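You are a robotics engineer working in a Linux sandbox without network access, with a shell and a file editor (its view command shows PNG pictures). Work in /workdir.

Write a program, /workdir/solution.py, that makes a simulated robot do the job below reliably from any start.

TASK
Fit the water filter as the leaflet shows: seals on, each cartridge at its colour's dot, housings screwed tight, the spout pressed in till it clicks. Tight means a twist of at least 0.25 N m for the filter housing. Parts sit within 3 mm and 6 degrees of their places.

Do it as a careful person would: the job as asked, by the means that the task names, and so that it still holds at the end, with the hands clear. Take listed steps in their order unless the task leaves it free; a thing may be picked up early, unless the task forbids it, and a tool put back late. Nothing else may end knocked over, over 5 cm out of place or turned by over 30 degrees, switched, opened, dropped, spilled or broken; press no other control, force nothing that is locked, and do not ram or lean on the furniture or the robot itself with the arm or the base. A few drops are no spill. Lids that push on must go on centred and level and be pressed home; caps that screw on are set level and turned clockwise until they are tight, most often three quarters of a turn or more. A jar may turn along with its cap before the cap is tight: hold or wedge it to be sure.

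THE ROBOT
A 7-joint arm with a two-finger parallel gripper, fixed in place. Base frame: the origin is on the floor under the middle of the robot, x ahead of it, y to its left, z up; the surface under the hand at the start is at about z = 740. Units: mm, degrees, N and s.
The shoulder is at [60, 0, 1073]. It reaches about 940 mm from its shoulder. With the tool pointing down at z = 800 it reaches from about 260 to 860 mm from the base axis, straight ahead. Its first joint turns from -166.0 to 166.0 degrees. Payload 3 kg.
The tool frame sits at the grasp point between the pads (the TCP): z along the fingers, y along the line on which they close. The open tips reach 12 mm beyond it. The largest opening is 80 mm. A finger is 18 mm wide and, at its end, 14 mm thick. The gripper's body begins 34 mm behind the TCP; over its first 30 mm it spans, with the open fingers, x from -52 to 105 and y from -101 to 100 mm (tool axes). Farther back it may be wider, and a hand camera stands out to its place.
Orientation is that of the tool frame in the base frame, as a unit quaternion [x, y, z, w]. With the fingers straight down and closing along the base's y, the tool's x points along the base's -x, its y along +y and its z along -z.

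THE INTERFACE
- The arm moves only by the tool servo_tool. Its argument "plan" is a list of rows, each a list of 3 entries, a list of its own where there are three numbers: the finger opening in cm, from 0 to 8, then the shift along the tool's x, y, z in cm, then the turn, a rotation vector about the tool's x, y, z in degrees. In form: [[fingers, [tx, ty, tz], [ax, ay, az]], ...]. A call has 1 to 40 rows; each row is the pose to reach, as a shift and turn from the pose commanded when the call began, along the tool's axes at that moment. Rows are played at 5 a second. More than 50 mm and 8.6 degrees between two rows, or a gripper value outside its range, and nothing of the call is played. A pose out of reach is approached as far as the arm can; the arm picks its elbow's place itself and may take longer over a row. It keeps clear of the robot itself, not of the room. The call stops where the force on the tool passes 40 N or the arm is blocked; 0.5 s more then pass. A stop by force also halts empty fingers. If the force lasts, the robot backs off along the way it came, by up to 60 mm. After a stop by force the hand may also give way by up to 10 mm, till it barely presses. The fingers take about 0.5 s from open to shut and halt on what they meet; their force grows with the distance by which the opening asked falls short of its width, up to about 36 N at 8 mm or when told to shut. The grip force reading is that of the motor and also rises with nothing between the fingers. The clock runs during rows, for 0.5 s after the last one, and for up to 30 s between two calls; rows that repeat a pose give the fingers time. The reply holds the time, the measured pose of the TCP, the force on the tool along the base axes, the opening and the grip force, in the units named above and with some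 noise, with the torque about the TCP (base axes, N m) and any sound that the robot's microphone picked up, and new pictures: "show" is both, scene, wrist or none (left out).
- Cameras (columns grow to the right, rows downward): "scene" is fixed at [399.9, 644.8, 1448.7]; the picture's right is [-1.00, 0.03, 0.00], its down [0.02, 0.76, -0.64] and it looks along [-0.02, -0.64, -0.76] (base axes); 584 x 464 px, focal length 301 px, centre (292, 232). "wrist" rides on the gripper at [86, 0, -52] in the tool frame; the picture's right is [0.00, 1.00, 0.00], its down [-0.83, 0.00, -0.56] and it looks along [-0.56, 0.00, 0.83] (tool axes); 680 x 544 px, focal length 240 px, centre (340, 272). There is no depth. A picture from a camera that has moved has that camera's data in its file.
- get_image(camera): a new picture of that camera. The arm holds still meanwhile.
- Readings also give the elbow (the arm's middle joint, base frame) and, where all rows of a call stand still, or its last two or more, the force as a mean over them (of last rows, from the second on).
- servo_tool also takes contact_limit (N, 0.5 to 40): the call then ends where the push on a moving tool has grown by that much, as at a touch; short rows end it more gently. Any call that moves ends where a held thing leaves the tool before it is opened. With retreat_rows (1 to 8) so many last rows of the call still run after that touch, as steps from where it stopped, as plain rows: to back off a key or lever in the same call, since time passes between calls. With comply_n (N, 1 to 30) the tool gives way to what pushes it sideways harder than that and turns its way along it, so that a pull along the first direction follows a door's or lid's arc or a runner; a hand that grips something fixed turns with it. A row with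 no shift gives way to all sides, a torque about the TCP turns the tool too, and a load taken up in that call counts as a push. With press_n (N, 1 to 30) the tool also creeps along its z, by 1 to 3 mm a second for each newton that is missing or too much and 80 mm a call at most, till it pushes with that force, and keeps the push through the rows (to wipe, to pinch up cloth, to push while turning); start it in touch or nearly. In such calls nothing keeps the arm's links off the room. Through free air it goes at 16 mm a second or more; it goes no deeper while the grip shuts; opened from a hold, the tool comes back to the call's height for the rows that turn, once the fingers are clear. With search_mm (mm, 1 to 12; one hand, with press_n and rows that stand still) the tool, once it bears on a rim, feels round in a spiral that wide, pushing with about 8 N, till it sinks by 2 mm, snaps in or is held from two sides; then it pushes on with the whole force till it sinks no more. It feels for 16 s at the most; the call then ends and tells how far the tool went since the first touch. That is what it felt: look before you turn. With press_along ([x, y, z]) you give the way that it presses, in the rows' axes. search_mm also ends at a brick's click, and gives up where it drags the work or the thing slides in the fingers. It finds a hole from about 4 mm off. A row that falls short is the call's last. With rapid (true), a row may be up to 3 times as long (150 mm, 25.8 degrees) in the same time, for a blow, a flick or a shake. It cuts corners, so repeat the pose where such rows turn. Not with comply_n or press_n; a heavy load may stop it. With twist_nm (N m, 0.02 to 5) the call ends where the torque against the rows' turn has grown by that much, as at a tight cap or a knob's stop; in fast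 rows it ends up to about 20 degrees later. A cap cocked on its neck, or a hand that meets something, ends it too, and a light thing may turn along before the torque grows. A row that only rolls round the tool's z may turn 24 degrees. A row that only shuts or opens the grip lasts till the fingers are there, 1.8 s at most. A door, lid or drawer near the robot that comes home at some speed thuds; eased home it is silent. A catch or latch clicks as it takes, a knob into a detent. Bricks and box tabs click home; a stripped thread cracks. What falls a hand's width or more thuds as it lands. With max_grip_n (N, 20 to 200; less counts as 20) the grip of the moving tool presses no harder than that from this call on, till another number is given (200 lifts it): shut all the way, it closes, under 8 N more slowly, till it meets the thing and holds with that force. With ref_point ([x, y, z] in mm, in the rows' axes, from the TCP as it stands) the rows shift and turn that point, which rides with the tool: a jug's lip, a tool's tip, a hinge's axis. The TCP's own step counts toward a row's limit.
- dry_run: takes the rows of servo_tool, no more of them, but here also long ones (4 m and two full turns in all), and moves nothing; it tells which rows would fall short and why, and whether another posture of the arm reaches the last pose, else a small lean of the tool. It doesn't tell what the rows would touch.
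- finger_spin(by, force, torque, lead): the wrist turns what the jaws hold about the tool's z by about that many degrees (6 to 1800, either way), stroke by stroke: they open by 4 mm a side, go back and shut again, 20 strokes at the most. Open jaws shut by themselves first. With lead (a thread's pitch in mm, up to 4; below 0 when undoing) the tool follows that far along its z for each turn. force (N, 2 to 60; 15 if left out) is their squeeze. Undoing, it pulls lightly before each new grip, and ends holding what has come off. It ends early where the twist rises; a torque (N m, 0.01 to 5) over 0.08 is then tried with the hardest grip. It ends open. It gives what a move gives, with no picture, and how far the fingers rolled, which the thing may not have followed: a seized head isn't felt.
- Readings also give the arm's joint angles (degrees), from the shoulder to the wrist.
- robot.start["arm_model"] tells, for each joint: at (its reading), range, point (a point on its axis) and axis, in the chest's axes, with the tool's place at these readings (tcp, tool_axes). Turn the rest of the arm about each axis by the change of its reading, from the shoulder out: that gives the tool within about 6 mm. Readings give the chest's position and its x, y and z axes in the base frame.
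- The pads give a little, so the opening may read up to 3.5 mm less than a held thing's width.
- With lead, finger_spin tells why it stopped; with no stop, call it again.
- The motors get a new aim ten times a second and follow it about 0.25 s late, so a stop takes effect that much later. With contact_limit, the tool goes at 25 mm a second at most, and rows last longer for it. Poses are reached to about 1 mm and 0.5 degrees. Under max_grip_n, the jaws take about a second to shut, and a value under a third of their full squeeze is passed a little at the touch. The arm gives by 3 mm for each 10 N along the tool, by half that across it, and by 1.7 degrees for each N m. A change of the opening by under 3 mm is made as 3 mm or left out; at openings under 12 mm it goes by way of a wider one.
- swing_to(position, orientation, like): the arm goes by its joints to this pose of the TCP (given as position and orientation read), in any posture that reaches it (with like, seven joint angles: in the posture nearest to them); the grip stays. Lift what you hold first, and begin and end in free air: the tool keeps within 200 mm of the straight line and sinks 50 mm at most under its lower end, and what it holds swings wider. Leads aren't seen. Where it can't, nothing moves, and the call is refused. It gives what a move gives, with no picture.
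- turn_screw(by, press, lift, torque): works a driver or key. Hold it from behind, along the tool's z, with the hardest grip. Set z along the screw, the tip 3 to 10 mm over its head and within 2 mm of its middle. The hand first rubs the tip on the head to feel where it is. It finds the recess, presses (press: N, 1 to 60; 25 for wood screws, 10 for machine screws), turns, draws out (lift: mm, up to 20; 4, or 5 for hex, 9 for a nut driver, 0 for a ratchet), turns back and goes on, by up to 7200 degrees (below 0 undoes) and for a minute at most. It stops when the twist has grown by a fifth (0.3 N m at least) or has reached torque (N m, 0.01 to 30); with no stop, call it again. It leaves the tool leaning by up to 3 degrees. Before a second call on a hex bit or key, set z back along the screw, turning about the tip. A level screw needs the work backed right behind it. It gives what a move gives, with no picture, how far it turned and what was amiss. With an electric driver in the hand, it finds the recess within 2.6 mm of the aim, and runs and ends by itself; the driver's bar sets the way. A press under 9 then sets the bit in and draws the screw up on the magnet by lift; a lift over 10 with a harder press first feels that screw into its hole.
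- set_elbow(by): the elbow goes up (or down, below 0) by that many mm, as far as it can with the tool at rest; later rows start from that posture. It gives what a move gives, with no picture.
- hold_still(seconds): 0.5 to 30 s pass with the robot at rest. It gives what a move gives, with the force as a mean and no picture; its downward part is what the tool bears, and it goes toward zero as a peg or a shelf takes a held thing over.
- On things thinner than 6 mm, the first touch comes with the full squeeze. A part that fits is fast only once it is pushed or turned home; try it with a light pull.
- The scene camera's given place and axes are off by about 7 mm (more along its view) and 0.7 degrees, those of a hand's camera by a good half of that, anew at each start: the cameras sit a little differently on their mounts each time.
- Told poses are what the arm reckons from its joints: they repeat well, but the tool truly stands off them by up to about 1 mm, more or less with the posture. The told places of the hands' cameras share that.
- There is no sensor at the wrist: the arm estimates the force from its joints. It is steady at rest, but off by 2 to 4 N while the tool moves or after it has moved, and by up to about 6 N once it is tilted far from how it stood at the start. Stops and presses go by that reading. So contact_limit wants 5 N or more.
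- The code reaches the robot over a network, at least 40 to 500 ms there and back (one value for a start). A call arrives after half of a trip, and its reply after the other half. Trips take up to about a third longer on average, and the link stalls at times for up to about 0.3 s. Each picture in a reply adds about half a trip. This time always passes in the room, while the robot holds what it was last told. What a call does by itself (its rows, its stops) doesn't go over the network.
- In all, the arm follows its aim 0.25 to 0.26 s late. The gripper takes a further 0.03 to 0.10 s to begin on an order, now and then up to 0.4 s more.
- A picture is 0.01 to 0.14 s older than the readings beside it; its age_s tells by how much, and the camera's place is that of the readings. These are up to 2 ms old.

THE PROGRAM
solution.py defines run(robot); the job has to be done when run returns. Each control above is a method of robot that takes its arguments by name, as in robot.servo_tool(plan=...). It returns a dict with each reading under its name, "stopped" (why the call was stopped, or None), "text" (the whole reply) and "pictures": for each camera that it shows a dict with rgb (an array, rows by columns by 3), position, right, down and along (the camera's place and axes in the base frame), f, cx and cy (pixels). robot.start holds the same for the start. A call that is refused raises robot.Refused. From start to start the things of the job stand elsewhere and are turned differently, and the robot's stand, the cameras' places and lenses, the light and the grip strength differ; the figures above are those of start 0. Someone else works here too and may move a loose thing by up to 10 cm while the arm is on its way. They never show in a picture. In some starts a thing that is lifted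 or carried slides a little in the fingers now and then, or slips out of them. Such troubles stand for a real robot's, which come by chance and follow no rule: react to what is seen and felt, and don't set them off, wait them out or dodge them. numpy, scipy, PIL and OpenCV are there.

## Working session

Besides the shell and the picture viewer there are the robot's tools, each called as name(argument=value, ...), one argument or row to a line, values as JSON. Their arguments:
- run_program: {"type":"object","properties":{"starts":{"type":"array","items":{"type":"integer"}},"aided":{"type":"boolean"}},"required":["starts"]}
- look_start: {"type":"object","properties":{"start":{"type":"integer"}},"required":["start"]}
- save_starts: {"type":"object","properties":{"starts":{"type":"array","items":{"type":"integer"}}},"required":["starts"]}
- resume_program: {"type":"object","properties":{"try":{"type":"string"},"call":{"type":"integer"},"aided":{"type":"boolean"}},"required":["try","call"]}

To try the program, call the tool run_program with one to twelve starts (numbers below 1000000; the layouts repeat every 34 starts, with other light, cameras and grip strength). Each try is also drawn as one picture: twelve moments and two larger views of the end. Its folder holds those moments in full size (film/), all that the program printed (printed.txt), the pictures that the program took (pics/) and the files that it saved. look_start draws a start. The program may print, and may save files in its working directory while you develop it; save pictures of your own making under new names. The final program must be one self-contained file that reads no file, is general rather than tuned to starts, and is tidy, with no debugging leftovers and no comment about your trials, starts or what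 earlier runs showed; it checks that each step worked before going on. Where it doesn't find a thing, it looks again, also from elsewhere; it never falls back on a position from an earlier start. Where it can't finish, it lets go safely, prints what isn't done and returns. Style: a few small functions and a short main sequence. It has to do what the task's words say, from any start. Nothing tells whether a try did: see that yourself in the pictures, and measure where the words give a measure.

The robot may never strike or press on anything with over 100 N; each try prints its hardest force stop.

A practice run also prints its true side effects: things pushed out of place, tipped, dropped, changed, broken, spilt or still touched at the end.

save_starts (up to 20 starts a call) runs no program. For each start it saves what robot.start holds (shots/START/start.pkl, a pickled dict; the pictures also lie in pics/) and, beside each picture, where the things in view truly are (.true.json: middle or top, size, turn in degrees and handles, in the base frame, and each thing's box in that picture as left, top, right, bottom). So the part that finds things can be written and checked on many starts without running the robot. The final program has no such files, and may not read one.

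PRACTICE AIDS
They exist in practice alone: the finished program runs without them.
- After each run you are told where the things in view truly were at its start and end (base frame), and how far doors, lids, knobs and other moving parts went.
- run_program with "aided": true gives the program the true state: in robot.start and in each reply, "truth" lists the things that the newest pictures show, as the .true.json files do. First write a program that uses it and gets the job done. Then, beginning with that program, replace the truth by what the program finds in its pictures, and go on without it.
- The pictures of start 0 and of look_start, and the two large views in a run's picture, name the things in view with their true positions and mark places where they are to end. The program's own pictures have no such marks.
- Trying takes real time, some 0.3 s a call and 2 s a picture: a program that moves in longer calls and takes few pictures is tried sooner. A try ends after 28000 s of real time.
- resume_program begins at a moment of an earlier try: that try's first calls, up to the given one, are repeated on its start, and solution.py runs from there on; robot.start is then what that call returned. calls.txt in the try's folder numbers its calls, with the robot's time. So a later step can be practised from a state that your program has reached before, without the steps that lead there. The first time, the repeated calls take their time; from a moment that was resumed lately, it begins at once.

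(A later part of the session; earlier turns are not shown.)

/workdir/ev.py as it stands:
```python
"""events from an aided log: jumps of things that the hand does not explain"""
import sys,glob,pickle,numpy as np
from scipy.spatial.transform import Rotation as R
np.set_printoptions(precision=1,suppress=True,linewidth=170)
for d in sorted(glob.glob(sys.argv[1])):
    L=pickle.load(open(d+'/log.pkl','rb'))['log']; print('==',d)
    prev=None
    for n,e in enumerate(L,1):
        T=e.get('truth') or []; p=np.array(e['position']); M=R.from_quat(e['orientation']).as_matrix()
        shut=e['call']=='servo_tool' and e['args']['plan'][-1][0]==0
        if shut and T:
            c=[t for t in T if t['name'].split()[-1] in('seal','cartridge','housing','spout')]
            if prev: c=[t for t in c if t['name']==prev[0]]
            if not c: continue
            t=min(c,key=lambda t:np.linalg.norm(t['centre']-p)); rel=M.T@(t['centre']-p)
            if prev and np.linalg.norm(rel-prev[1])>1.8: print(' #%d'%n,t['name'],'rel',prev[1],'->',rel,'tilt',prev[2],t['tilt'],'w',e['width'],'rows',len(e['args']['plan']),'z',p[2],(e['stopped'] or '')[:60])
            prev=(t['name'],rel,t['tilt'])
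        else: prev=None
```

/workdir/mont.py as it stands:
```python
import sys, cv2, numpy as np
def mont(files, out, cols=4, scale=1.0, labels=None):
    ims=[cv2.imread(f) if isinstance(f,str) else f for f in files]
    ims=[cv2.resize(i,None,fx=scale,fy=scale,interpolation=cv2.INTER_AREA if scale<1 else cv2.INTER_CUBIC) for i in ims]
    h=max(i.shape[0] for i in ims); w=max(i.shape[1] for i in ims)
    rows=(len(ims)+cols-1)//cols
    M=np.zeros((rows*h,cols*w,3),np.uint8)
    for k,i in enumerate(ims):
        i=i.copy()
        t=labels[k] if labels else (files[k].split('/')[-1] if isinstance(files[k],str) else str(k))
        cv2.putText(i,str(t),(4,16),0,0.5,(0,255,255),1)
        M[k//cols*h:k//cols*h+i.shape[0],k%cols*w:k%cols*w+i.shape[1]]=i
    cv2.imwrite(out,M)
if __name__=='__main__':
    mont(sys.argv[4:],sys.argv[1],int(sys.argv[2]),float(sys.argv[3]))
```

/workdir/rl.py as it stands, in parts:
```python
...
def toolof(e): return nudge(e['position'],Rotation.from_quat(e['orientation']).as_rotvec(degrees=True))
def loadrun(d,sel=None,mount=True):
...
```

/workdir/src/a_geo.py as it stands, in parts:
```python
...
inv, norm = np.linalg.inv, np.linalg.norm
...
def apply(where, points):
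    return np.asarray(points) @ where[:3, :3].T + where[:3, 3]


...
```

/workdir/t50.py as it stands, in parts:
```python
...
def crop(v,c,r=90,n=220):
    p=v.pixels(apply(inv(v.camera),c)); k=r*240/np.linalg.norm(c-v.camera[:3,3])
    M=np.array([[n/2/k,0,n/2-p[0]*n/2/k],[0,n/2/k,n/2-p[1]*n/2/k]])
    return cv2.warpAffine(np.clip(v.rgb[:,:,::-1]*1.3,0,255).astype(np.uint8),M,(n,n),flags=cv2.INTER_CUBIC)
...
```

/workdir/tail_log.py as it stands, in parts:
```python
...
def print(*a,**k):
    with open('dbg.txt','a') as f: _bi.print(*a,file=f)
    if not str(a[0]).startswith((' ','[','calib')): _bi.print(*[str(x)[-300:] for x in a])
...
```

run_program(
  starts=[0,1,2,3,5,6,7,8],
  aided=true,
)

```text
start 0: the program ran to its end; ended at 566 s after 317 calls; force stops 0; side effects: none; picture: runs/025_start0/film.png
truly, at the start (base frame, mm): black seal middle [727.0, 327.0, 754.0], turned -81.0 degrees; white cartridge middle [641.0, 460.0, 775.0], turned 84.0 degrees; black seal middle [739.0, 247.0, 754.0], turned -81.0 degrees; black cartridge middle [596.0, 398.0, 775.0], turned 103.0 degrees; black seal middle [751.0, 168.0, 754.0], turned -81.0 degrees; orange cartridge middle [423.0, 302.0, 775.0], turned -91.0 degrees; filter housing middle [455.0, -57.0, 767.0], turned 119.0 degrees; filter housing middle [633.0, -210.0, 767.0], turned -90.0 degrees; filter housing middle [710.0, -90.0, 767.0], turned -6.0 degrees; spout middle [774.0, 0.0, 818.0], turned 1.0 degrees
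truly, at the end (base frame, mm): black seal middle [637.0, 191.0, 772.0], turned -87.0 degrees; white cartridge middle [641.0, 460.0, 775.0], turned 84.0 degrees; black seal middle [637.0, 106.0, 772.0], turned -84.0 degrees; black cartridge middle [596.0, 398.0, 775.0], turned 103.0 degrees; black seal middle [639.0, 276.0, 772.0], turned -66.0 degrees; orange cartridge middle [423.0, 302.0, 775.0], turned -91.0 degrees; filter housing middle [455.0, -57.0, 767.0], turned 119.0 degrees; filter housing middle [710.0, -90.0, 767.0], turned -6.0 degrees; spout middle [774.0, 0.0, 818.0], turned 1.0 degrees; spout stand middle [773.0, 29.0, 754.0], turned -89.0 degrees; seal rest middle [739.0, 247.0, 746.0], turned -81.0 degrees; leaflet middle [927.0, 157.0, 873.0], turned -92.0 degrees
A try failed: dropped
A try failed: dropped
A try failed: dropped
all done; drops 3

start 1: the program ran to its end; ended at 1022 s after 432 calls; force stops 0; side effects: none; picture: runs/025_start1/film.png
truly, at the start (base frame, mm): black seal middle [787.0, 219.0, 754.0], turned -94.0 degrees; white cartridge middle [539.0, 395.0, 775.0], turned -154.0 degrees; black seal middle [781.0, 140.0, 754.0], turned -94.0 degrees; black cartridge middle [722.0, 303.0, 775.0], turned 169.0 degrees; black seal middle [775.0, 60.0, 754.0], turned -94.0 degrees; orange cartridge middle [433.0, 203.0, 775.0], turned -19.0 degrees; filter housing middle [441.0, -174.0, 767.0], turned -173.0 degrees; filter housing middle [532.0, -344.0, 767.0], turned -10.0 degrees; filter housing middle [677.0, -261.0, 767.0], turned -85.0 degrees; spout middle [760.0, -146.0, 818.0], turned 18.0 degrees
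truly, at the end (base frame, mm): black seal middle [364.0, 486.0, 742.0], turned -44.0 degrees; white cartridge middle [539.0, 395.0, 775.0], turned -154.0 degrees; black seal middle [639.0, 90.0, 772.0], turned -89.0 degrees; black cartridge middle [722.0, 303.0, 775.0], turned 169.0 degrees; black seal middle [639.0, 5.0, 772.0], turned -91.0 degrees; orange cartridge middle [433.0, 203.0, 775.0], turned -19.0 degrees; filter housing middle [441.0, -174.0, 767.0], turned -173.0 degrees; filter housing middle [532.0, -344.0, 767.0], turned -10.0 degrees; filter housing middle [677.0, -261.0, 767.0], turned -85.0 degrees; spout middle [760.0, -146.0, 818.0], turned 18.0 degrees; seal rest middle [781.0, 140.0, 746.0], turned -94.0 degrees; leaflet middle [932.0, 29.0, 873.0], turned -90.0 degrees; spout stand middle [751.0, -118.0, 754.0], turned -72.0 degrees
A try failed: dropped
A try failed: dropped
A try failed: there is no free way for the part
A try failed: no seal was found
A try failed: no seal was found
A try failed: the seal is not where it was
A try failed: no seal was found
A try failed: no seal was found
FAILED too many tries failed

start 2: the program ran to its end; ended at 451 s after 205 calls; force stops 2, the hardest at 40 N; side effects: none; picture: runs/025_start2/film.png
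truly, at the start (base frame, mm): black seal middle [833.0, -225.0, 754.0], turned -132.0 degrees; white cartridge middle [845.0, -34.0, 775.0], turned 66.0 degrees; black seal middle [779.0, -285.0, 754.0], turned -132.0 degrees; black cartridge middle [911.0, -83.0, 775.0], turned 88.0 degrees; black seal middle [726.0, -344.0, 754.0], turned -132.0 degrees; orange cartridge middle [680.0, -45.0, 775.0], turned 5.0 degrees; filter housing middle [447.0, -280.0, 767.0], turned 57.0 degrees; filter housing middle [419.0, -447.0, 790.0], turned -145.0 degrees; filter housing middle [526.0, -542.0, 767.0], turned 67.0 degrees; spout middle [608.0, -432.0, 818.0], turned -60.0 degrees
truly, at the end (base frame, mm): 
A try failed: dropped
A try failed: dropped
all done; drops 2

start 3: the program ran to its end; ended at 937 s after 450 calls; force stops 0; side effects: none; picture: runs/025_start3/film.png
truly, at the start (base frame, mm): black seal middle [749.0, 404.0, 754.0], turned -90.0 degrees; white cartridge middle [566.0, 543.0, 775.0], turned -131.0 degrees; black seal middle [749.0, 324.0, 754.0], turned -90.0 degrees; black cartridge middle [724.0, 496.0, 775.0], turned 178.0 degrees; black seal middle [749.0, 244.0, 754.0], turned -90.0 degrees; orange cartridge middle [504.0, 444.0, 775.0], turned 180.0 degrees; filter housing middle [487.0, 85.0, 767.0], turned -4.0 degrees; filter housing middle [563.0, -40.0, 767.0], turned -168.0 degrees; filter housing middle [690.0, 16.0, 767.0], turned 84.0 degrees; spout middle [750.0, 95.0, 818.0], turned -4.0 degrees
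truly, at the end (base frame, mm): black seal middle [706.0, 389.0, 756.0], turned -133.0 degrees; white cartridge middle [566.0, 543.0, 775.0], turned -131.0 degrees; black seal middle [638.0, 291.0, 772.0], turned -89.0 degrees; black cartridge middle [724.0, 496.0, 775.0], turned 178.0 degrees; black seal middle [638.0, 376.0, 772.0], turned -74.0 degrees; orange cartridge middle [504.0, 444.0, 775.0], turned 180.0 degrees; filter housing middle [487.0, 85.0, 767.0], turned -4.0 degrees; filter housing middle [563.0, -40.0, 767.0], turned -168.0 degrees; filter housing middle [690.0, 16.0, 767.0], turned 84.0 degrees; seal rest middle [749.0, 324.0, 746.0], turned -90.0 degrees; spout stand middle [752.0, 125.0, 754.0], turned -94.0 degrees; leaflet middle [917.0, 226.0, 873.0], turned -89.0 degrees
A try failed: dropped
A try failed: dropped
A try failed: the hand met something on its way to the seal
A try failed: the hand met something on its way to the seal
A try failed: the hand met something on its way to the seal
A try failed: the hand met something on its way to the seal
A try failed: the hand met something on its way to the seal
A try failed: the hand met something on its way to the seal
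FAILED too many tries failed

start 5: the program ran to its end; ended at 884 s after 468 calls; force stops 1, the hardest at 40 N; side effects: none; picture: runs/025_start5/film.png
truly, at the start (base frame, mm): black seal middle [822.0, 184.0, 754.0], turned -90.0 degrees; white cartridge middle [705.0, 335.0, 775.0], turned -96.0 degrees; black seal middle [822.0, 104.0, 754.0], turned -90.0 degrees; black cartridge middle [577.0, 238.0, 775.0], turned -109.0 degrees; black seal middle [822.0, 24.0, 754.0], turned -90.0 degrees; orange cartridge middle [518.0, 158.0, 775.0], turned 160.0 degrees; filter housing middle [553.0, -242.0, 767.0], turned 40.0 degrees; filter housing middle [769.0, -383.0, 767.0], turned -15.0 degrees; filter housing middle [768.0, -263.0, 767.0], turned 48.0 degrees; spout middle [802.0, -145.0, 818.0], turned 7.0 degrees
truly, at the end (base frame, mm): black seal middle [689.0, 41.0, 781.0], turned -74.0 degrees; white cartridge middle [705.0, 335.0, 775.0], turned -96.0 degrees; black seal middle [688.0, -45.0, 772.0], turned -109.0 degrees; black cartridge middle [577.0, 238.0, 775.0], turned -109.0 degrees; black seal middle [689.0, 124.0, 772.0], turned -72.0 degrees; orange cartridge middle [518.0, 158.0, 775.0], turned 160.0 degrees; filter housing middle [553.0, -242.0, 767.0], turned 40.0 degrees; filter housing middle [769.0, -383.0, 767.0], turned -15.0 degrees; filter housing middle [768.0, -263.0, 767.0], turned 48.0 degrees; spout middle [802.0, -145.0, 818.0], turned 7.0 degrees; seal rest middle [831.0, 96.0, 746.0], turned -90.0 degrees; spout stand middle [799.0, -116.0, 754.0], turned -83.0 degrees; leaflet middle [976.0, -31.0, 873.0], turned -92.0 degrees
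A try failed: dropped
A try failed: the grip on the seal reads 0.0 mm
A try failed: the grip on the seal reads 0.0 mm
A try failed: the seal slipped out of the fingers
A try failed: the grip on the seal reads 9.9 mm
A try failed: dropped
A try failed: dropped
A try failed: no seal was found
FAILED too many tries failed

start 6: the program ran to its end; ended at 768 s after 358 calls; force stops 0; side effects: none; picture: runs/025_start6/film.png
truly, at the start (base frame, mm): black seal middle [757.0, 302.0, 754.0], turned -102.0 degrees; white cartridge middle [584.0, 498.0, 775.0], turned -155.0 degrees; black seal middle [740.0, 223.0, 754.0], turned -102.0 degrees; black cartridge middle [650.0, 447.0, 775.0], turned 179.0 degrees; black seal middle [724.0, 145.0, 754.0], turned -102.0 degrees; orange cartridge middle [575.0, 337.0, 775.0], turned 25.0 degrees; filter housing middle [557.0, -144.0, 767.0], turned -14.0 degrees; filter housing middle [676.0, -221.0, 767.0], turned 76.0 degrees; filter housing middle [688.0, -94.0, 790.0], turned -92.0 degrees; spout middle [752.0, -34.0, 818.0], turned 11.0 degrees
truly, at the end (base frame, mm): black seal middle [637.0, 105.0, 772.0], turned -116.0 degrees; white cartridge middle [584.0, 498.0, 775.0], turned -155.0 degrees; black seal middle [638.0, 190.0, 772.0], turned -101.0 degrees; black cartridge middle [650.0, 447.0, 775.0], turned 179.0 degrees; black seal middle [638.0, 274.0, 772.0], turned -93.0 degrees; orange cartridge middle [575.0, 337.0, 775.0], turned 25.0 degrees; filter housing middle [557.0, -144.0, 767.0], turned -14.0 degrees; filter housing middle [676.0, -221.0, 767.0], turned 76.0 degrees; filter housing middle [688.0, -94.0, 790.0], turned -92.0 degrees; spout middle [752.0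, -34.0, 818.0], turned 11.0 degrees; spout stand middle [747.0, -5.0, 754.0], turned -79.0 degrees; seal rest middle [739.0, 224.0, 746.0], turned -102.0 degrees; leaflet middle [917.0, 176.0, 873.0], turned -92.0 degrees
A try failed: dropped
A try failed: dropped
A try failed: the seal is not where it was
A try failed: dropped
all done; drops 3

start 7: the program ran to its end; ended at 827 s after 429 calls; force stops 0; side effects: none; picture: runs/025_start7/film.png
truly, at the start (base frame, mm): black seal middle [767.0, 298.0, 754.0], turned -92.0 degrees; white cartridge middle [534.0, 446.0, 775.0], turned 46.0 degrees; black seal middle [764.0, 218.0, 754.0], turned -92.0 degrees; black cartridge middle [723.0, 416.0, 775.0], turned 145.0 degrees; black seal middle [761.0, 138.0, 754.0], turned -92.0 degrees; orange cartridge middle [526.0, 284.0, 775.0], turned -122.0 degrees; filter housing middle [485.0, -67.0, 767.0], turned 179.0 degrees; filter housing middle [614.0, -190.0, 767.0], turned 172.0 degrees; filter housing middle [827.0, -165.0, 767.0], turned -17.0 degrees; spout middle [714.0, -3.0, 818.0], turned -22.0 degrees
truly, at the end (base frame, mm): black seal middle [637.0, 275.0, 772.0], turned -90.0 degrees; white cartridge middle [534.0, 446.0, 775.0], turned 46.0 degrees; black seal middle [637.0, 190.0, 772.0], turned -91.0 degrees; black cartridge middle [723.0, 416.0, 775.0], turned 145.0 degrees; black seal middle [527.0, 297.0, 795.0], turned -18.0 degrees; orange cartridge middle [526.0, 284.0, 775.0], turned -122.0 degrees; filter housing middle [485.0, -67.0, 767.0], turned 179.0 degrees; filter housing middle [614.0, -190.0, 767.0], turned 172.0 degrees; filter housing middle [827.0, -165.0, 767.0], turned -17.0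 degrees; spout middle [714.0, -3.0, 818.0], turned -22.0 degrees; spout stand middle [725.0, 25.0, 754.0], turned -112.0 degrees; seal rest middle [765.0, 219.0, 746.0], turned -92.0 degrees; leaflet middle [919.0, 126.0, 873.0], turned -93.0 degrees
A try failed: dropped
A try failed: dropped
A try failed: dropped
A try failed: no seal was found
A try failed: no seal was found
A try failed: no seal was found
A try failed: no seal was found
A try failed: no seal was found
FAILED too many tries failed

start 8: the program ran to its end; ended at 353 s after 192 calls; force stops 0; side effects: none; picture: runs/025_start8/film.png
truly, at the start (base frame, mm): black seal middle [748.0, 299.0, 754.0], turned -97.0 degrees; white cartridge middle [542.0, 508.0, 775.0], turned 145.0 degrees; black seal middle [739.0, 220.0, 754.0], turned -97.0 degrees; black cartridge middle [620.0, 422.0, 775.0], turned -149.0 degrees; black seal middle [730.0, 140.0, 754.0], turned -97.0 degrees; orange cartridge middle [456.0, 389.0, 775.0], turned 96.0 degrees; filter housing middle [568.0, -56.0, 767.0], turned -149.0 degrees; filter housing middle [575.0, -205.0, 767.0], turned -78.0 degrees; filter housing middle [764.0, -182.0, 767.0], turned 93.0 degrees; spout middle [751.0, -15.0, 818.0], turned 12.0 degrees
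truly, at the end (base frame, mm): black seal middle [638.0, 275.0, 772.0], turned -85.0 degrees; white cartridge middle [542.0, 508.0, 775.0], turned 145.0 degrees; black seal middle [637.0, 191.0, 772.0], turned -90.0 degrees; black seal middle [638.0, 105.0, 772.0], turned -107.0 degrees; orange cartridge middle [456.0, 389.0, 775.0], turned 96.0 degrees; filter housing middle [568.0, -56.0, 767.0], turned -149.0 degrees; filter housing middle [575.0, -205.0, 767.0], turned -78.0 degrees; filter housing middle [764.0, -182.0, 767.0], turned 93.0 degrees; spout middle [751.0, -15.0, 818.0], turned 12.0 degrees; spout stand middle [745.0, 14.0, 754.0], turned -78.0 degrees; seal rest middle [739.0, 219.0, 746.0], turned -96.0 degrees; leaflet middle [928.0, 161.0, 873.0], turned -91.0 degrees
A try failed: dropped
A try failed: dropped
all done; drops 2
```

```bash
cd /workdir; for s in 1 3 5 7; do echo == $s; grep -v "choose\|carry at\|spout in stand" runs/025_start$s/dbg.txt | sed -e "s/'whi.*//" | cut -c1-190 | head -50; done
```

```text
== 1
calib [ 2.42 -2.03 -0.27  0.26 -5.3   5.03 -0.03  0.02  0.28] 0.85
   loose [('sea', -50, 142, 0, 0), ('spo', 207, 112, 0, 0), ('sea', 30, 136, 14, 0), ('sea', -49, 142, 14, 0), ('sea', -129, 148, 14, 0), ('hou', 433, -106, 27, 91), ('hou', 264, -196, 27, 9
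[29] seal
   support 0.91
   take seal [785.82 220.34 754.  ] moved [0.96 0.03 0.  ] T[ 1.2 -1.3  0. ] tilt 0/0
   DROPPED [((-106, 73, 13), 24), ((-48, 143, 14), 0), ((31, 137, 14), 0)]
A try failed: dropped
   loose [('sea', -50, 142, 0, 0), ('spo', 208, 112, 0, 0), ('sea', 31, 136, 13, 2), ('sea', -49, 142, 14, 0), ('sea', -108, 72, 10, 23), ('hou', 433, -106, 27, 91), ('hou', 264, -196, 27, 9
[80] seal
   inspect seal [0.18 0.2  3.87] 8.1 0.15 T[ 73.5 106.5 -19. ] tilt 24/0
   support 0.88
   take seal [780.17 140.67 754.  ] moved [1.01 0.05 0.  ] T[ 0.8 -0.7  0. ] tilt 0/0
   #96 servo_tool [623.3 111.7 798.1] 5.3 stopped in row 11: the force on the tool changed by as much as was asked; the commanded po 
   lowered [-0.67 -0.21 -1.7 ] [-0.5, 1.5, 1.3] T[ 0.2 -0.4 -0.1] tilt 0/0
   inspect seal [ 0.81 -0.49  0.05] 2.2 0.72 T[ 1.5 -1.5  0. ] tilt 0/0
[100] seal
   inspect seal [0.06 0.   1.48] 2.2 0.08 T[ 1.3 83.5  0. ] tilt 0/0
   support 0.92
   take seal [774.27  60.92 754.  ] moved [ 0.69 -0.09  0.  ] T[ 0.7 -0.9  0. ] tilt 0/0
   DROPPED [((-106, 73, 13), 24), ((1, 1, 32), 0), ((86, 1, 32), 0)]
A try failed: dropped
   loose [('sea', -51, 142, 0, 0), ('spo', 208, 112, 0, 0), ('sea', -107, 72, 10, 23), ('hou', 433, -106, 27, 91), ('hou', 264, -196, 27, 91), ('hou', 350, 39, 27, 91), (
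[155] seal
   inspect seal [0.3  0.14 3.83] 3.5 0.14 T[ 73.6  21.5 -19. ] tilt 24/0
   support 0.97
   take seal [710.96 199.75 753.43] moved [1.77 0.83 3.04] T[ 0.  -1.7 -0.4] tilt 24/25
A try failed: there is no free way for the part
   #174 servo_tool [727.3 179.2 760.8] 3.5 stopped in row 9: the force on the tool changed by as much as was asked; the commanded pos 
   loose [('sea', -50, 142, 0, 0), ('spo', 207, 112, 0, 0), ('sea', -104, 69, 10, 24), ('hou', 433, -106, 27, 91), ('hou', 264, -196, 27, 91), ('hou', 351, 39, 27, 91), (
[210] seal
   inspect seal [ 1.14 -0.03  0.19] 2.5 0.77 T[ 1.3 -1.5  0. ] tilt 0/0
   inspect seal [ 1.09 -0.01  0.1 ] 2.6 0.78 T[ 1.3 -1.5  0. ] tilt 0/0
[214] seal
   inspect seal [-0.    0.27  3.61] 3.7 0.16 T[ 70.6  18.5 -19. ] tilt 24/0
   support 0.99
   take seal [708.82 196.21 754.13] moved [2.36 0.2  3.7 ] T[-0.8 -1.2 -1.1] tilt 24/25
   lowered [-0.51  0.01 -3.71] [-0.3, 0.1, 1.6] T[-1.  -2.2  3.5] tilt 20/24
   loose [('sea', -50, 142, 0, 0), ('spo', 207, 112, 0, 0), ('hou', 433, -106, 27, 91), ('hou', 263, -197, 27, 91), ('hou', 350, 39, 27, 91), (
A try failed: no seal was found
   loose [('sea', -51, 142, 0, 0), ('spo', 207, 112, 0, 0), ('hou', 433, -106, 27, 91), ('hou', 351, 39, 27, 91), ('hou', 263, -197, 27, 91), (
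[307] seal
   inspect seal [0.48 0.02 3.8 ] 4.0 0.19 T[  1.6 -86.5   0. ] tilt 0/0
A try failed: no seal was found
   loose [('sea', -50, 142, 0, 0), ('spo', 207, 112, 0, 0), ('sea', -382, -271, 14, 0), ('hou', 433, -106, 27, 91), ('hou', 351, 39, 27, 91), ('hou', 264, -196, 27, 91), (
[346] seal
   inspect seal [0.19 0.08 3.69] 3.5 0.22 T[  1.6 -86.5   0. ] tilt 0/0
   support 1.0
   take seal [363.32 486.58 742.69] moved [ -2.88  13.23 -11.31] T[ 0.7 -0.6 -0.7] tilt 0/1
A try failed: the seal is not where it was
   loose [('sea', -50, 142, 0, 0), ('spo', 207, 112, 0, 0), ('hou', 264, -196, 27, 91), ('hou', 433, -106, 27, 91), ('hou', 351, 39, 27, 91), (
== 3
calib [-5.62 -0.51 -0.09  2.05  0.94 -9.53 -0.18  0.02  0.12] 0.9
   loose [('sea', -34, 111, 0, 0), ('spo', 165, 114, 0, 0), ('sea', 46, 110, 14, 0), ('sea', -34, 110, 14, 0), ('sea', -113, 110, 14, 0), ('hou', 330, -75, 27, 91), ('hou', 274, 52, 27, 91),
[29] seal
   support 1.0
   take seal [748.87 404.44 754.  ] moved [1.02 0.71 0.  ] T[ 0.1 -0.4  0. ] tilt 0/0
   DROPPED [((-97, 68, 16), 33), ((-33, 111, 14), 0), ((46, 111, 14), 0)]
A try failed: dropped
   loose [('sea', -35, 110, 0, 0), ('spo', 166, 113, 0, 0), ('sea', 46, 110, 14, 0), ('sea', -34, 110, 14, 0), ('sea', -98, 68, 14, 30), ('hou', 330, -75, 27, 91), ('hou', 205, -151, 27, 91)
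[82] seal
   inspect seal [-0.03  0.2   1.99] 7.4 0.24 T[111.5  33.7 -18. ] tilt 0/0
   support 0.88
   take seal [748.51 324.18 754.  ] moved [0.57 0.11 0.  ] T[ 0.5 -0.2  0. ] tilt 0/0
   #104 servo_tool [651.1 269.6 798.1] 5.4 stopped in row 11: the force on the tool changed by as much as was asked; the commanded po 
   lowered [ 0.1  -0.31 -1.1 ] [-0.2, 2.5, 0.0] T[ 0.4 -0.1  0.1] tilt 0/0
   inspect seal [-0.01  0.58  0.2 ] 2.0 0.76 T[0.5 0.7 0. ] tilt 0/0
[108] seal
   inspect seal [-0.12  0.42  3.85] 7.1 0.19 T[ 0.5 85.7  0. ] tilt 0/0
   support 0.86
   take seal [748.54 244.22 754.  ] moved [ 0.66 -0.06  0.  ] T[ 0.5 -0.2  0. ] tilt 0/0
   #124 servo_tool [689.5 196.9 876. ] 17.3 None thud
   DROPPED [((-97, 68, 16), 33), ((0, 0, 32), 0), ((49, 105, 14), 0)]
A try failed: dropped
   loose [('sea', -34, 110, 0, 0), ('spo', 166, 113, 0, 0), ('sea', 49, 104, 14, 0), ('sea', -97, 68, 14, 30), ('hou', 205, -151, 27, 91), ('hou', 330, -75, 27, 91), ('hou', 273, 52, 27, 91)
[163] seal
   inspect seal [0.38 0.24 0.3 ] 7.2 0.32 T[ 68.5  12.7 -16. ] tilt 33/0
   support 0.78
   take seal [742.08 241.39 754.  ] moved [0.48 0.14 0.  ] T[ 0.9 -0.4  0. ] tilt 0/0
   #185 servo_tool [656.3 359.3 798. ] 5.4 stopped in row 11: the force on the tool changed by as much as was asked; the commanded po 
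   lowered [ 0.46  0.19 -0.9 ] [-0.2, 2.7, -0.6] T[ 1.  -0.6 -0.1] tilt 0/0
   inspect seal [0.05 0.37 0.29] 3.4 0.77 T[0.5 0.7 0. ] tilt 0/0
[189] seal
   inspect seal [-0.16  0.3   2.32] 6.3 0.23 T[ 0.5 85.7  0. ] tilt 0/0
   support 0.77
   take seal [705.04 388.74 754.5 ] moved [-0.16  0.92  0.  ] T[1.  0.3 1.5] tilt 32/30
   #202 servo_tool [704.9 363.4 771.2] 20.1 stopped in row 3: the force on the tool changed by as much as was asked; the commanded pos 
A try failed: the hand met something on its way to the seal
   loose [('sea', -35, 111, 0, 0), ('spo', 165, 114, 0, 0), ('sea', -98, 68, 14, 30), ('hou', 205, -151, 27, 91), ('hou', 330, -75, 27, 91), ('hou', 274, 52, 27, 91), (
[240] seal
   inspect seal [-0.05  0.31  2.76] 6.9 0.18 T[ 0.5 85.7  0. ] tilt 0/0
   support 0.75
   take seal [705.13 389.16 754.5 ] moved [-0.19  0.95  0.  ] T[ 0.9 -0.2  1.5] tilt 32/30
   #252 servo_tool [705.1 364.  771.5] 19.4 stopped in row 4: the force on the tool changed by as much as was asked; the commanded pos 
A try failed: the hand met something on its way to the seal
   loose [('sea', -34, 111, 0, 0), ('spo', 166, 114, 0, 0), ('sea', -98, 68, 14, 30), ('hou', 205, -151, 27, 91), ('hou', 330, -75, 27, 91), ('hou', 273, 52, 27, 91), (
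[290] seal
   inspect seal [0.01 0.21 2.98] 6.1 0.16 T[ 0.5 85.7  0. ] tilt 0/0
   support 0.83
   take seal [706.39 388.33 757.29] moved [1.14 0.26 2.79] T[-0.4  0.7 -1.3] tilt 32/23
   #302 servo_tool [701.7 365.5 774.9] 21.8 stopped in row 3: the force on the tool changed by as much as was asked; the commanded pos 
A try failed: the hand met something on its way to the seal
== 5
calib [-0.75  3.74  0.15  1.08  1.21  0.47 -0.31 -0.04 -0.17] 0.89
   loose [('sea', -64, 133, 0, 0), ('spo', 155, 110, 0, 0), ('sea', 16, 133, 14, 0), ('sea', -63, 133, 14, 0), ('sea', -143, 133, 14, 0), ('hou', 281, -134, 27, 91), ('hou', 301, 79, 27, 91)
[29] seal
   support 0.89
   take seal [819.58 184.13 754.  ] moved [ 1.08 -0.38  0.  ] T[ 2.4 -0.1  0. ] tilt 0/0
   DROPPED [((-128, 112, 13), 23), ((-62, 135, 14), 0), ((17, 135, 14), 0)]
A try failed: dropped
   loose [('sea', -65, 133, 0, 0), ('spo', 155, 110, 0, 0), ('sea', -130, 109, 12, 23), ('sea', 17, 133, 12, 3), ('sea', -63, 133, 12, 3), ('hou', 282, -134, 27, 91), ('hou', 302, 79, 27, 91
[77] seal
   inspect seal [0.01 0.49 1.67] 6.7 0.23 T[135.9 -17.  -18. ] tilt 0/0
   support 0.9
   take seal [819.88 104.62 754.  ] moved [0.84 0.51 0.  ] T[ 2.1 -0.6  0. ] tilt 0/0
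A try failed: the grip on the seal reads 0.0 mm
   loose [('sea', -61, 134, 0, 0), ('spo', 156, 110, 0, 0), ('sea', 21, 135, 12, 2), ('sea', -125, 110, 12, 23), ('sea', -67, 130, 14, 0), ('hou', 281, -134, 27, 91), ('hou', 301, 79, 27, 91
[131] seal
   inspect seal [0.32 0.03 2.5 ] 8.2 0.29 T[137.8  64.  -18. ] tilt 0/0
   support 0.86
   take seal [817.74 108.24 754.  ] moved [1.77 0.19 0.  ] T[ 2.3 -1.2  0. ] tilt 0/0
   #143 servo_tool [804.6 128.9 767.5] 19.9 stopped in row 10: the force on the tool changed by as much as was asked; the commanded po 
A try failed: the grip on the seal reads 0.0 mm
   loose [('sea', -60, 136, 0, 0), ('spo', 155, 110, 0, 0), ('sea', 23, 136, 12, 2), ('sea', -122, 112, 12, 23), ('sea', -68, 133, 12, 3), ('hou', 281, -134, 27, 91), ('hou', 301, 79, 27, 91
[182] seal
   inspect seal [0.14 0.07 2.45] 6.8 0.31 T[115.  37. -19.] tilt 24/0
   support 0.9
   take seal [819.52 109.38 754.  ] moved [0.74 0.31 0.  ] T[ 2.5 -0.4  0. ] tilt 0/0
   #195 servo_tool [806.7 131.9 767.5] 3.4 stopped in row 1: the force on the tool passed its limit at 40 N (the readings are from af 
   lowered [ 0.44 -0.32 -3.69] [1.6, -0.1, 0.9] T[115.6  36.3 -33.2] tilt 22/0
A try failed: the seal slipped out of the fingers
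   loose [('sea', -57, 138, 0, 0), ('spo', 155, 110, 0, 0), ('sea', 24, 138, 14, 0), ('sea', -122, 112, 11, 22), ('sea', -71, 131, 14, 0), ('hou', 281, -134, 27, 91), ('hou', 420, 80, 27, 91
[239] seal
   inspect seal [-0.18  0.55  1.7 ] 7.9 0.23 T[141.9 -25.  -18. ] tilt 0/0
   support 0.84
   take seal [818.71 111.75 754.  ] moved [ 1.28 -0.32  0.  ] T[ 2.3 -0.7  0. ] tilt 0/0
A try failed: the grip on the seal reads 9.9 mm
   loose [('sea', -57, 142, 0, 0), ('spo', 155, 110, 0, 0), ('sea', 25, 142, 12, 2), ('sea', -121, 109, 8, 15), ('sea', -70, 131, 14, 0), ('hou', 281, -134, 27, 91), ('hou', 421, 80, 27, 91)
[291] seal
   inspect seal [0.17 0.35 2.49] 6.4 0.29 T[144.8  59.  -18. ] tilt 0/0
   support 0.77
   take seal [818.76 110.9  754.  ] moved [ 1.61 -0.11  0.  ] T[ 2.2 -0.9  0. ] tilt 0/0
   DROPPED [((-119, 112, 10), 18), ((38, 100, 11), 160), ((25, 146, 14), 0)]
A try failed: dropped
   loose [('sea', -57, 142, 0, 0), ('spo', 155, 110, 0, 0), ('sea', 38, 98, 8, 15), ('sea', 25, 144, 12, 2), ('sea', -120, 109, 8, 15), ('hou', 281, -134, 27, 91), ('hou', 301, 79, 27, 91), 
[348] seal
   inspect seal [0.41 0.14 2.05] 9.2 0.23 T[112.  35. -22.] tilt 18/0
   support 0.82
   take seal [831.22  16.48 754.  ] moved [0.71 0.17 0.  ] T[ 1.8 -0.5  0. ] tilt 0/0
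   lowered [ 0.54 -0.63 -2.6 ] [0.0, 0.0, 1.6] T[0.5 0.7 0.6] tilt 0/0
   inspect seal [-0.16 -0.09  7.82] 18.6 1.0 T[ 1. -1.  9.] tilt 19/0
   #378 servo_tool [686.5 125.9 798.7] 46.8 stopped in row 5: the force on the tool changed by as much as was asked; the commanded pos 
   pushed [ 0.47 -0.11 12.7 ] T[ 2. -1.  7.] tilt 12/0
== 7
calib [-1.21  3.07 -0.25  0.4   0.98  2.99  0.   -0.03  0.28] 0.87
   loose [('sea', -28, 126, 0, 0), ('spo', 165, 87, 0, 0), ('sea', 53, 123, 14, 0), ('sea', -27, 126, 14, 0), ('sea', -107, 129, 14, 0), ('hou', 380, -24, 27, 91), ('hou', 256, -152, 27, 91)
[29] seal
   support 0.89
   take seal [767.47 297.8  754.  ] moved [ 0.39 -0.1   0.  ] T[-0.5  0.2  0. ] tilt 0/0
   DROPPED [((-84, -1, 32), 0), ((-26, 125, 14), 0), ((53, 122, 14), 0)]
A try failed: dropped
   loose [('sea', -28, 126, 0, 0), ('spo', 165, 87, 0, 0), ('sea', 53, 123, 14, 0), ('sea', -27, 126, 14, 0), ('hou', 380, -24, 27, 91), ('hou', 257, -153, 27, 91), ('hou', 355, 188, 27, 91)
[82] seal
   inspect seal [0.4  0.09 1.27] 6.2 0.25 T[-1.5 84.1  0. ] tilt 0/0
   support 0.91
   take seal [764.42 218.38 754.  ] moved [0.19 0.31 0.  ] T[-0.4 -0.4  0. ] tilt 0/0
   #97 servo_tool [643.6 214.7 798.3] 5.5 stopped in row 11: the force on the tool changed by as much as was asked; the commanded po 
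   lowered [ 0.27 -0.21 -1.1 ] [-0.8, 0.9, 2.0] T[-0.7  0.3  0.1] tilt 0/0
   inspect seal [-0.5  -0.51  0.26] 4.6 0.83 T[-1.5 -0.9  0. ] tilt 0/0
[101] seal
   inspect seal [0.01 0.14 2.87] 4.1 0.24 T[-1.6 84.1  0. ] tilt 0/0
   support 0.82
   take seal [761.88 138.56 754.  ] moved [0.56 0.16 0.  ] T[-0.9 -0.6  0. ] tilt 0/0
   DROPPED [((-84, -1, 32), 0), ((0, -1, 32), 0), ((68, 54, 21), 48)]
A try failed: dropped
   loose [('sea', -30, 126, 0, 0), ('spo', 165, 86, 0, 0), ('sea', 68, 55, 20, 47), ('hou', 380, -24, 27, 91), ('hou', 257, -152, 27, 91), ('hou', 355, 188, 27, 91), (
[155] seal
   inspect seal [-0.35 -0.06  0.08] 1.9 0.79 T[-1.4 -0.9  0. ] tilt 0/0
   inspect seal [-0.36 -0.06  0.18] 2.2 0.84 T[-1.4 -0.9  0. ] tilt 0/0
[159] seal
   inspect seal [0.2  0.21 2.3 ] 5.0 0.32 T[ 54.4  16.1 -11. ] tilt 48/0
   support 0.97
   take seal [694.17 122.53 760.04] moved [0.34 0.02 0.  ] T[-1.2 -0.5  1. ] tilt 48/47
   lowered [ 0.16  0.71 -3.41] [0.5, 0.2, -0.7] T[ 0.6 -0.7  2. ] tilt 43/47
   loose [('sea', -29, 126, 0, 0), ('spo', 165, 87, 0, 0), ('sea', -242, -274, 2, 0), ('hou', 257, -152, 27, 91), ('hou', 380, -24, 27, 91), ('hou', 355, 188, 27, 91), (
   support 0.99
   take seal [363.26 432.53 742.  ] moved [-0.79  0.01  0.  ] T[-0.3 -0.5  0. ] tilt 0/0
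   DROPPED [((-84, -1, 32), 0), ((0, -1, 32), 0), ((-106, -111, 55), 74)]
A try failed: dropped
   loose [('sea', -29, 126, 0, 0), ('spo', 165, 87, 0, 0), ('hou', 380, -24, 27, 91), ('hou', 257, -152, 27, 91), ('hou', 355, 188, 27, 91), (
[269] seal
   inspect seal [0.27 0.11 2.91] 6.3 0.18 T[-1.6 84.1  0. ] tilt 0/0
A try failed: no seal was found
   loose [('sea', -29, 126, 0, 0), ('spo', 165, 87, 0, 0), ('hou', 380, -24, 27, 91), ('hou', 256, -153, 27, 91), ('hou', 354, 188, 27, 91), (
[308] seal
   inspect seal [-0.09  0.41  2.22] 5.9 0.21 T[-1.6 84.1  0. ] tilt 0/0
A try failed: no seal was found
   loose [('sea', -29, 126, 0, 0), ('spo', 165, 87, 0, 0), ('hou', 380, -24, 27, 91), ('hou', 257, -152, 27, 91), ('hou', 355, 188, 27, 91), (
[347] seal
   inspect seal [0.22 0.06 1.66] 2.8 0.19 T[-1.6 84.1  0. ] tilt 0/0
A try failed: no seal was found
   loose [('sea', -29, 126, 0, 0), ('spo', 165, 87, 0, 0), ('hou', 380, -24, 27, 91), ('hou', 257, -152, 27, 91), ('hou', 355, 188, 27, 91), (
[386] seal
   inspect seal [-0.25  0.42  2.5 ] 4.6 0.31 T[-1.6 84.1  0. ] tilt 0/0
```

```bash
cd /workdir; cat ev2.py; ls runs | sed 's/_start.*//' | sort | uniq -c | tr '\n' ' '; grep -l "left the tool\|leaves the tool\|held thing" runs/0{1,2}*/dbg.txt | wc -l; grep -h "A try failed" runs/01*/dbg.txt runs/02[0-3]*/dbg.txt | sed 's/row [0-9]*//' | cut -c1-110 | sort | uniq -c | sort -rn | head -20
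```

```text
"""history of each hold of a kind"""
import sys,glob,pickle,numpy as np
from scipy.spatial.transform import Rotation as R
for d in sorted(glob.glob(sys.argv[1])):
    L=pickle.load(open(d+'/log.pkl','rb'))['log']; row=None
    for n,e in enumerate(L,1):
        p=np.array(e['position']); M=R.from_quat(e['orientation']).as_matrix()
        shut=e['call']=='servo_tool' and e['args']['plan'][-1][0]==0
        T=[t for t in e.get('truth') or [] if t['name'].endswith(sys.argv[2])]
        if shut and row is None and 3<e['width']<7: row=[]; t0=e['t']; n0=n
        if row is not None:
            if shut and T:
                t=min(T,key=lambda t:np.linalg.norm(t['centre']-p)); rel=M.T@(t['centre']-p)
                row.append('%.0fs:%.1f/%d'%(e['t']-t0,rel[2],t['tilt'])+(' LOST->%s'%t['centre'] if e['width']<3 else ''))
            if not shut or e['width']<3: print(d[5:],n0,' '.join(row)); row=None
      1 002       1 004       1 005       1 006       1 007       1 008       1 009       1 010       1 011       1 012       1 013       6 014       8 015       2 016       8 017       3 018       6 019      12 020       6 021      12 022       6 023       8 024       8 025 10
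     15 A try failed: the spout is not where it was
      7 A try failed: there is no way to take the housing
      7 A try failed: stopped in : the held thing left the tool; the commanded pose is now the measured one
      6 A try failed: the housing is not where it was
      5 A try failed: the hand met something on its way to the seal
      3 A try failed: stopped in : the force on the tool changed by as much as was asked; the commanded pose now lies 
      2 A try failed: the grip on the seal reads 0.0 mm
      1 A try failed: the white cartridge does not go down to its place
      1 A try failed: the seal slipped out of the fingers
      1 A try failed: the grip on the housing reads 0.0 mm
      1 A try failed: it found no way there; nothing moved
```

```bash
cd /workdir; cat rl.py t50.py t51.py
```

```text
"""dev: load a run's views"""
import glob,time,sys,pickle,json,os
exec(''.join(open(f).read() for f in sorted(glob.glob('/workdir/src/*.py'))))
import dev
from mont import mont
np.set_printoptions(precision=2,suppress=True,linewidth=170)
def toolof(e): return nudge(e['position'],Rotation.from_quat(e['orientation']).as_rotvec(degrees=True))
def loadrun(d,sel=None,mount=True):
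    L=pickle.load(open(d+'/log.pkl','rb')); fs=[f for f in sorted(glob.glob(d+'/pics/*_wrist.png')) if not f.endswith('/000_wrist.png')]
    es=[(n+1,e) for n,e in enumerate(L['log']) if 'wrist' in e['pictures']]; V=[]
    fs=fs[len(fs)-len(es):]
    for k,((n,e),f) in enumerate(zip(es,fs)):
        if sel is not None and not sel(k,n,len(es)): continue
        p=dict(e['pictures']['wrist']); p['rgb']=cv2.imread(f)[:,:,::-1].copy()
        v=View(p,toolof(e),e['width']); v.truth=e.get('truth'); v.n=n; v.file=f
        if mount and 'mount' in L['state']: v.remount(L['state']['mount'])
        V.append(v)
    return L,V
def draw(v,items,s=1,gain=1.3,box=None):
    x0,y0,x1,y1=box or (0,0,680,544)
    im=cv2.resize(np.clip(v.rgb[:,:,::-1]*gain*(.7+.3*v.free[...,None]),0,255).astype(np.uint8)[y0:y1,x0:x1],None,fx=s,fy=s,interpolation=cv2.INTER_CUBIC if s>1 else cv2.INTER_AREA)
    for shape,w in items:
        for P,t in shape.pieces:
            h=cv2.convexHull(((v.pixels(apply(inv(v.camera)@w,P))-(x0,y0))*s-.5).astype(np.float32))
            cv2.polylines(im,[np.round(h*16).astype(np.int32)],True,(0,0,255),1,cv2.LINE_AA,4)
    return im
from rl import *
def crop(v,c,r=90,n=220):
    p=v.pixels(apply(inv(v.camera),c)); k=r*240/np.linalg.norm(c-v.camera[:3,3])
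    M=np.array([[n/2/k,0,n/2-p[0]*n/2/k],[0,n/2/k,n/2-p[1]*n/2/k]])
    return cv2.warpAffine(np.clip(v.rgb[:,:,::-1]*1.3,0,255).astype(np.uint8),M,(n,n),flags=cv2.INTER_CUBIC)
if __name__=='__main__':
  rows=[]
  for s,c in ((100,(708,136,767)),(101,(689,-78,764)),(103,(723,66,742)),(105,(709,367,769)),(107,(773,-40,742)),(111,(670,415,763)),(111,(707,279,763)),(113,(754,-310,754))):
    d='runs/024_start%d'%s
    L=pickle.load(open(d+'/log.pkl','rb')); log=L['log']
    ns=[n for n,e in enumerate(log,1) if 'wrist' in e['pictures'] and abs(e['position'][2]-1030)<3][-6:]
    L,V=loadrun(d,lambda k,n,N:n in ns)
    if c is None:
        T={tuple(t['centre']):t['tilt'] for v in V for t in v.truth if t['name'].endswith('seal')}; print(T); c=[k for k in T if abs(k[2]-772)>1][0]
    rows.append(np.vstack([crop(v,np.array(c,float),70) for v in (V[0],V[1],V[2],V[4])]))
  cv2.imwrite('v/a.png',np.hstack(rows))
from plan import *
for i,c,lean,spin in ((32,(54,70,27),90,20),(33,(67,50,24),57,90),(3,(-76,71,29),80,0),(5,(80,85,2),0,0),(9,(-124,31,23),54,130),(9,(11,68,23),21,90),(1,(24,84,2),0,0),(24,(4,92,9),15,-90),(1,(42,30,40),20,0),(1,(-42,-35,32),0,0)):
    b=bench_of(i); s=b.of(SEAL)[0]; b.loose=[t for t in b.loose if t.kind is not SEAL]+[s]; s.pose=b.head.pose@pose(c,spin,lean)
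    seats=spun(raised(b.head.pose,49)); t0=time.time()
    m=next_move(b,[s],seats)
    print(i,c,lean,m and ('seat' if any(m[2] is g for g in seats) else 'tip %d z %.1f'%(lean_of(m[2]),m[2][2,3])),'%.0fs'%(time.time()-t0))
```

```bash
cd /workdir; for d in runs/01[4-9]* runs/02[0-3]*; do n=$(grep -c "^A try failed.*\(held thing\|slipped\)" $d/dbg.txt); [ "$n" != 0 ] && { echo -n "$d: "; grep -B4 "^A try failed.*\(held thing\|slipped\)" $d/dbg.txt | grep "take " | awk '{print $2,$3}' | tr '\n' ';'; echo; }; done; python ev.py 'runs/02[0-3]*' | cut -c1-170 | grep -B1 '#' | grep -v '^--' | head -70
```

```text
runs/014_start1: 
runs/014_start13: 
runs/014_start2: 
runs/014_start30: 
runs/014_start4: 
runs/014_start8: 
runs/015_start0: 
runs/015_start1: 
runs/015_start13: 
runs/015_start2: 
runs/015_start3: 
runs/015_start30: 
runs/015_start31: 
runs/015_start4: 
runs/016_start0: 
runs/016_start4: 
runs/017_start0: 
runs/017_start1: 
runs/017_start2: 
runs/017_start3: 
runs/017_start5: 
runs/017_start6: 
runs/017_start7: 
runs/017_start8: 
runs/021_start30: housing [450.68;
runs/023_start48: seal [781.76;seal [815.69;
runs/023_start72: white cartridge;
runs/023_start92: seal [708.64;
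runs/023_start96: orange cartridge;spout [745.11;
runs/023_start98: seal [197.87;
== runs/020_start0
 #64 black seal rel [ -2.2 -23.9  11.1] -> [ -5.2 -24.5  11.7] tilt 2 12 w 3.6 rows 4 z 783.7 
== runs/020_start10
 #41 black seal rel [ -1.  -23.1   9. ] -> [-11.  -23.4  27.5] tilt 2 0 w 1.9 rows 4 z 783.6 stopped in row 4: the held thing left the tool; the commande
 #42 black seal rel [-11.  -23.4  27.5] -> [ -3.6 -21.2  13.9] tilt 0 7 w 0.0 rows 3 z 771.1 
== runs/021_start30
 #228 filter housing rel [ 0.4  0.6 39.1] -> [102.9 -79.7 181.3] tilt 0 94 w 0.0 rows 14 z 952.8 stopped in row 3: the held thing left the tool; the commande
 #229 filter housing rel [102.9 -79.7 181.3] -> [101.5 -78.2 185. ] tilt 94 91 w 0.0 rows 2 z 952.8 
== runs/023_start45
 #121 filter housing rel [-0.7 45.2 94.1] -> [ 0.5 37.4 20.2] tilt 91 91 w 0.0 rows 4 z 787.2 
 #122 filter housing rel [ 0.5 37.4 20.2] -> [-1.2 47.3 95.3] tilt 91 91 w 0.0 rows 2 z 862.2 
== runs/023_start48
 #66 black seal rel [ 0.6 23.9 10.3] -> [ 0.5 27.1 67.4] tilt 0 18 w 0.0 rows 5 z 848.4 stopped in row 5: the held thing left the tool; the commande
 #106 black seal rel [  0.3 -24.2  10.5] -> [ -0.5 -23.   46.8] tilt 0 0 w 0.2 rows 11 z 818.8 stopped in row 3: the held thing left the tool; the commande
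== runs/023_start72
 #253 white cartridge rel [ 1.1  0.2 23.9] -> [-60.5  99.1 112.5] tilt 0 90 w 9.4 rows 11 z 870.9 stopped in row 6: the held thing left the tool; the commande
 #399 spout rel [ 0.1 23.1 60.3] -> [ 0.6 22.6 57.2] tilt 0 0 w 8.0 rows 10 z 902.5 
== runs/023_start92
 #86 black seal rel [ 0.4 23.9  9.9] -> [-4.9 69.2 69.9] tilt 0 0 w 0.0 rows 12 z 842.0 stopped in row 9: the held thing left the tool; the commande
== runs/023_start96
 #116 black seal rel [  0.2 -22.2   8.5] -> [ -0.5 -22.5  10.4] tilt 0 3 w 5.5 rows 12 z 846.2 
 #167 filter housing rel [  0.2 -45.7  94.5] -> [ -2.3 -37.3  20. ] tilt 91 91 w 0.0 rows 4 z 787.1 
 #168 filter housing rel [ -2.3 -37.3  20. ] -> [ -1.5 -49.5  95.2] tilt 91 91 w 0.0 rows 2 z 862.2 
 #193 filter housing rel [32.2  0.  23.3] -> [33.9  0.5 23.9] tilt 91 56 w 52.2 rows 20 z 890.9 
 #254 orange cartridge rel [-0.2 -1.4 25.3] -> [ -0.9   0.8 135.8] tilt 0 6 w 11.8 rows 11 z 912.8 stopped in row 3: the held thing left the tool; the commande
 #255 orange cartridge rel [ -0.9   0.8 135.8] -> [  0.2  -3.9 137.5] tilt 6 0 w 0.0 rows 2 z 912.5 
 #393 spout rel [17.9  1.  56.7] -> [18.1  1.9 92.7] tilt 1 1 w 0.0 rows 1 z 911.0 stopped in row 1: the held thing left the tool; the commande
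 #428 spout rel [17.8  0.9 57.2] -> [18.2 -1.  57.4] tilt 1 0 w 8.3 rows 20 z 933.4 
== runs/023_start98
 #64 black seal rel [ 0.4 23.9 10.7] -> [-4.2 28.  65.7] tilt 0 25 w 0.0 rows 6 z 848.7 stopped in row 6: the held thing left the tool; the commandegrep: runs/014_start1/dbg.txt: No such file or directory
grep: runs/014_start1/dbg.txt: No such file or directory
grep: runs/014_start13/dbg.txt: No such file or directory
grep: runs/014_start13/dbg.txt: No such file or directory
grep: runs/014_start2/dbg.txt: No such file or directory
grep: runs/014_start2/dbg.txt: No such file or directory
grep: runs/014_start30/dbg.txt: No such file or directory
grep: runs/014_start30/dbg.txt: No such file or directory
grep: runs/014_start4/dbg.txt: No such file or directory
grep: runs/014_start4/dbg.txt: No such file or directory
grep: runs/014_start8/dbg.txt: No such file or directory
grep: runs/014_start8/dbg.txt: No such file or directory
grep: runs/015_start0/dbg.txt: No such file or directory
grep: runs/015_start0/dbg.txt: No such file or directory
grep: runs/015_start1/dbg.txt: No such file or directory
grep: runs/015_start1/dbg.txt: No such file or directory
grep: runs/015_start13/dbg.txt: No such file or directory
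grep: runs/015_start13/dbg.txt: No such file or directory
grep: runs/015_start2/dbg.txt: No such file or directory
grep: runs/015_start2/dbg.txt: No such file or directory
grep: runs/015_start3/dbg.txt: No such file or directory
grep: runs/015_start3/dbg.txt: No such file or directory
grep: runs/015_start30/dbg.txt: No such file or directory
grep: runs/015_start30/dbg.txt: No such file or directory
grep: runs/015_start31/dbg.txt: No such file or directory
grep: runs/015_start31/dbg.txt: No such file or directory
grep: runs/015_start4/dbg.txt: No such file or directory
grep: runs/015_start4/dbg.txt: No such file or directory
grep: runs/016_start0/dbg.txt: No such file or directory
grep: runs/016_start0/dbg.txt: No such file or directory
grep: runs/016_start4/dbg.txt: No such file or directory
grep: runs/016_start4/dbg.txt: No such file or directory
grep: runs/017_start0/dbg.txt: No such file or directory
grep: runs/017_start0/dbg.txt: No such file or directory
grep: runs/017_start1/dbg.txt: No such file or directory
grep: runs/017_start1/dbg.txt: No such file or directory
grep: runs/017_start2/dbg.txt: No such file or directory
grep: runs/017_start2/dbg.txt: No such file or directory
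grep: runs/017_start3/dbg.txt: No such file or directory
grep: runs/017_start3/dbg.txt: No such file or directory
grep: runs/017_start5/dbg.txt: No such file or directory
grep: runs/017_start5/dbg.txt: No such file or directory
grep: runs/017_start6/dbg.txt: No such file or directory
grep: runs/017_start6/dbg.txt: No such file or directory
grep: runs/017_start7/dbg.txt: No such file or directory
grep: runs/017_start7/dbg.txt: No such file or directory
grep: runs/017_start8/dbg.txt: No such file or directory
grep: runs/017_start8/dbg.txt: No such file or directory
```

```bash
cd /workdir; cat > t52.py <<'E'
from t50 import *
import sys
d=sys.argv[1]; a,b=int(sys.argv[2]),int(sys.argv[3]); c=np.array(eval(sys.argv[4]),float)
L,V=loadrun(d,lambda k,n,N:a<=n<=b)
H=L['state']['head']
for n,e in enumerate(L['log'],1):
    if a<=n<=b:
        t=toolof(e); T=[(apply(inv(H),x['centre']).round().astype(int).tolist(),x['tilt']) for x in e.get('truth') or [] if x['name'].endswith(sys.argv[5] if len(sys.argv)>5 else 'seal') and norm(x['centre']-c)<60]
        print(n,e['call'][:5],apply(inv(H),t[:3,3]).round(1),'z',(inv(H)@t)[:3,2].round(2),'y',(inv(H)@t)[:2,1].round(2),e['force'],e['width'],T,(e['stopped'] or '')[:20])
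cv2.imwrite('v/a.png',np.hstack([crop(v,c,60,400) for v in V[-3:]]))
E
python t52.py runs/025_start3 196 204 "(706,389,756)"
```

```text
196 servo [-73.1  68.3  93.5] z [ 0.  0. -1.] y [1.   0.09] [0.9, 2.0, 0.0] 79.9 [([-99, 69, 16], 32)] 
197 servo [-72.8  68.   93.2] z [ 0.  0. -1.] y [1.   0.09] [-0.1, 2.3, 0.0] 79.9 [([-99, 69, 16], 32)] 
198 servo [-74.   66.4  61.8] z [-0.   -0.01 -1.  ] y [1.   0.05] [1.4, 0.8, 0.7] 32.0 [([-99, 69, 16], 32)] 
199 servo [-73.4  67.2  62.8] z [ 0.  0. -1.] y [1.   0.05] [0.5, 1.9, -1.1] 20.1 [([-99, 69, 16], 32)] 
200 servo [-74.3  66.1  61.7] z [ 0.  0. -1.] y [1.   0.04] [-0.1, 3.1, -0.2] 20.1 [([-99, 69, 16], 32)] 
201 servo [-73.4  67.1  63.1] z [-0. -0. -1.] y [1.   0.05] [0.0, 3.1, -0.4] 20.1 [([-99, 69, 16], 32)] 
202 servo [-73.1  67.4  31.2] z [-0. -0. -1.] y [1.   0.04] [0.8, 1.3, 1.9] 20.1 [([-99, 69, 16], 32)] stopped in row 3: th
203 servo [-73.1  67.3  31.2] z [-0. -0. -1.] y [1.   0.04] [1.2, 1.4, 0.9] 20.1 [([-99, 69, 16], 32)] 
204 servo [-73.1  67.3  31.2] z [-0. -0. -1.] y [1.   0.04] [1.1, 1.5, 1.0] 20.1 [([-99, 69, 16], 32)] 
```

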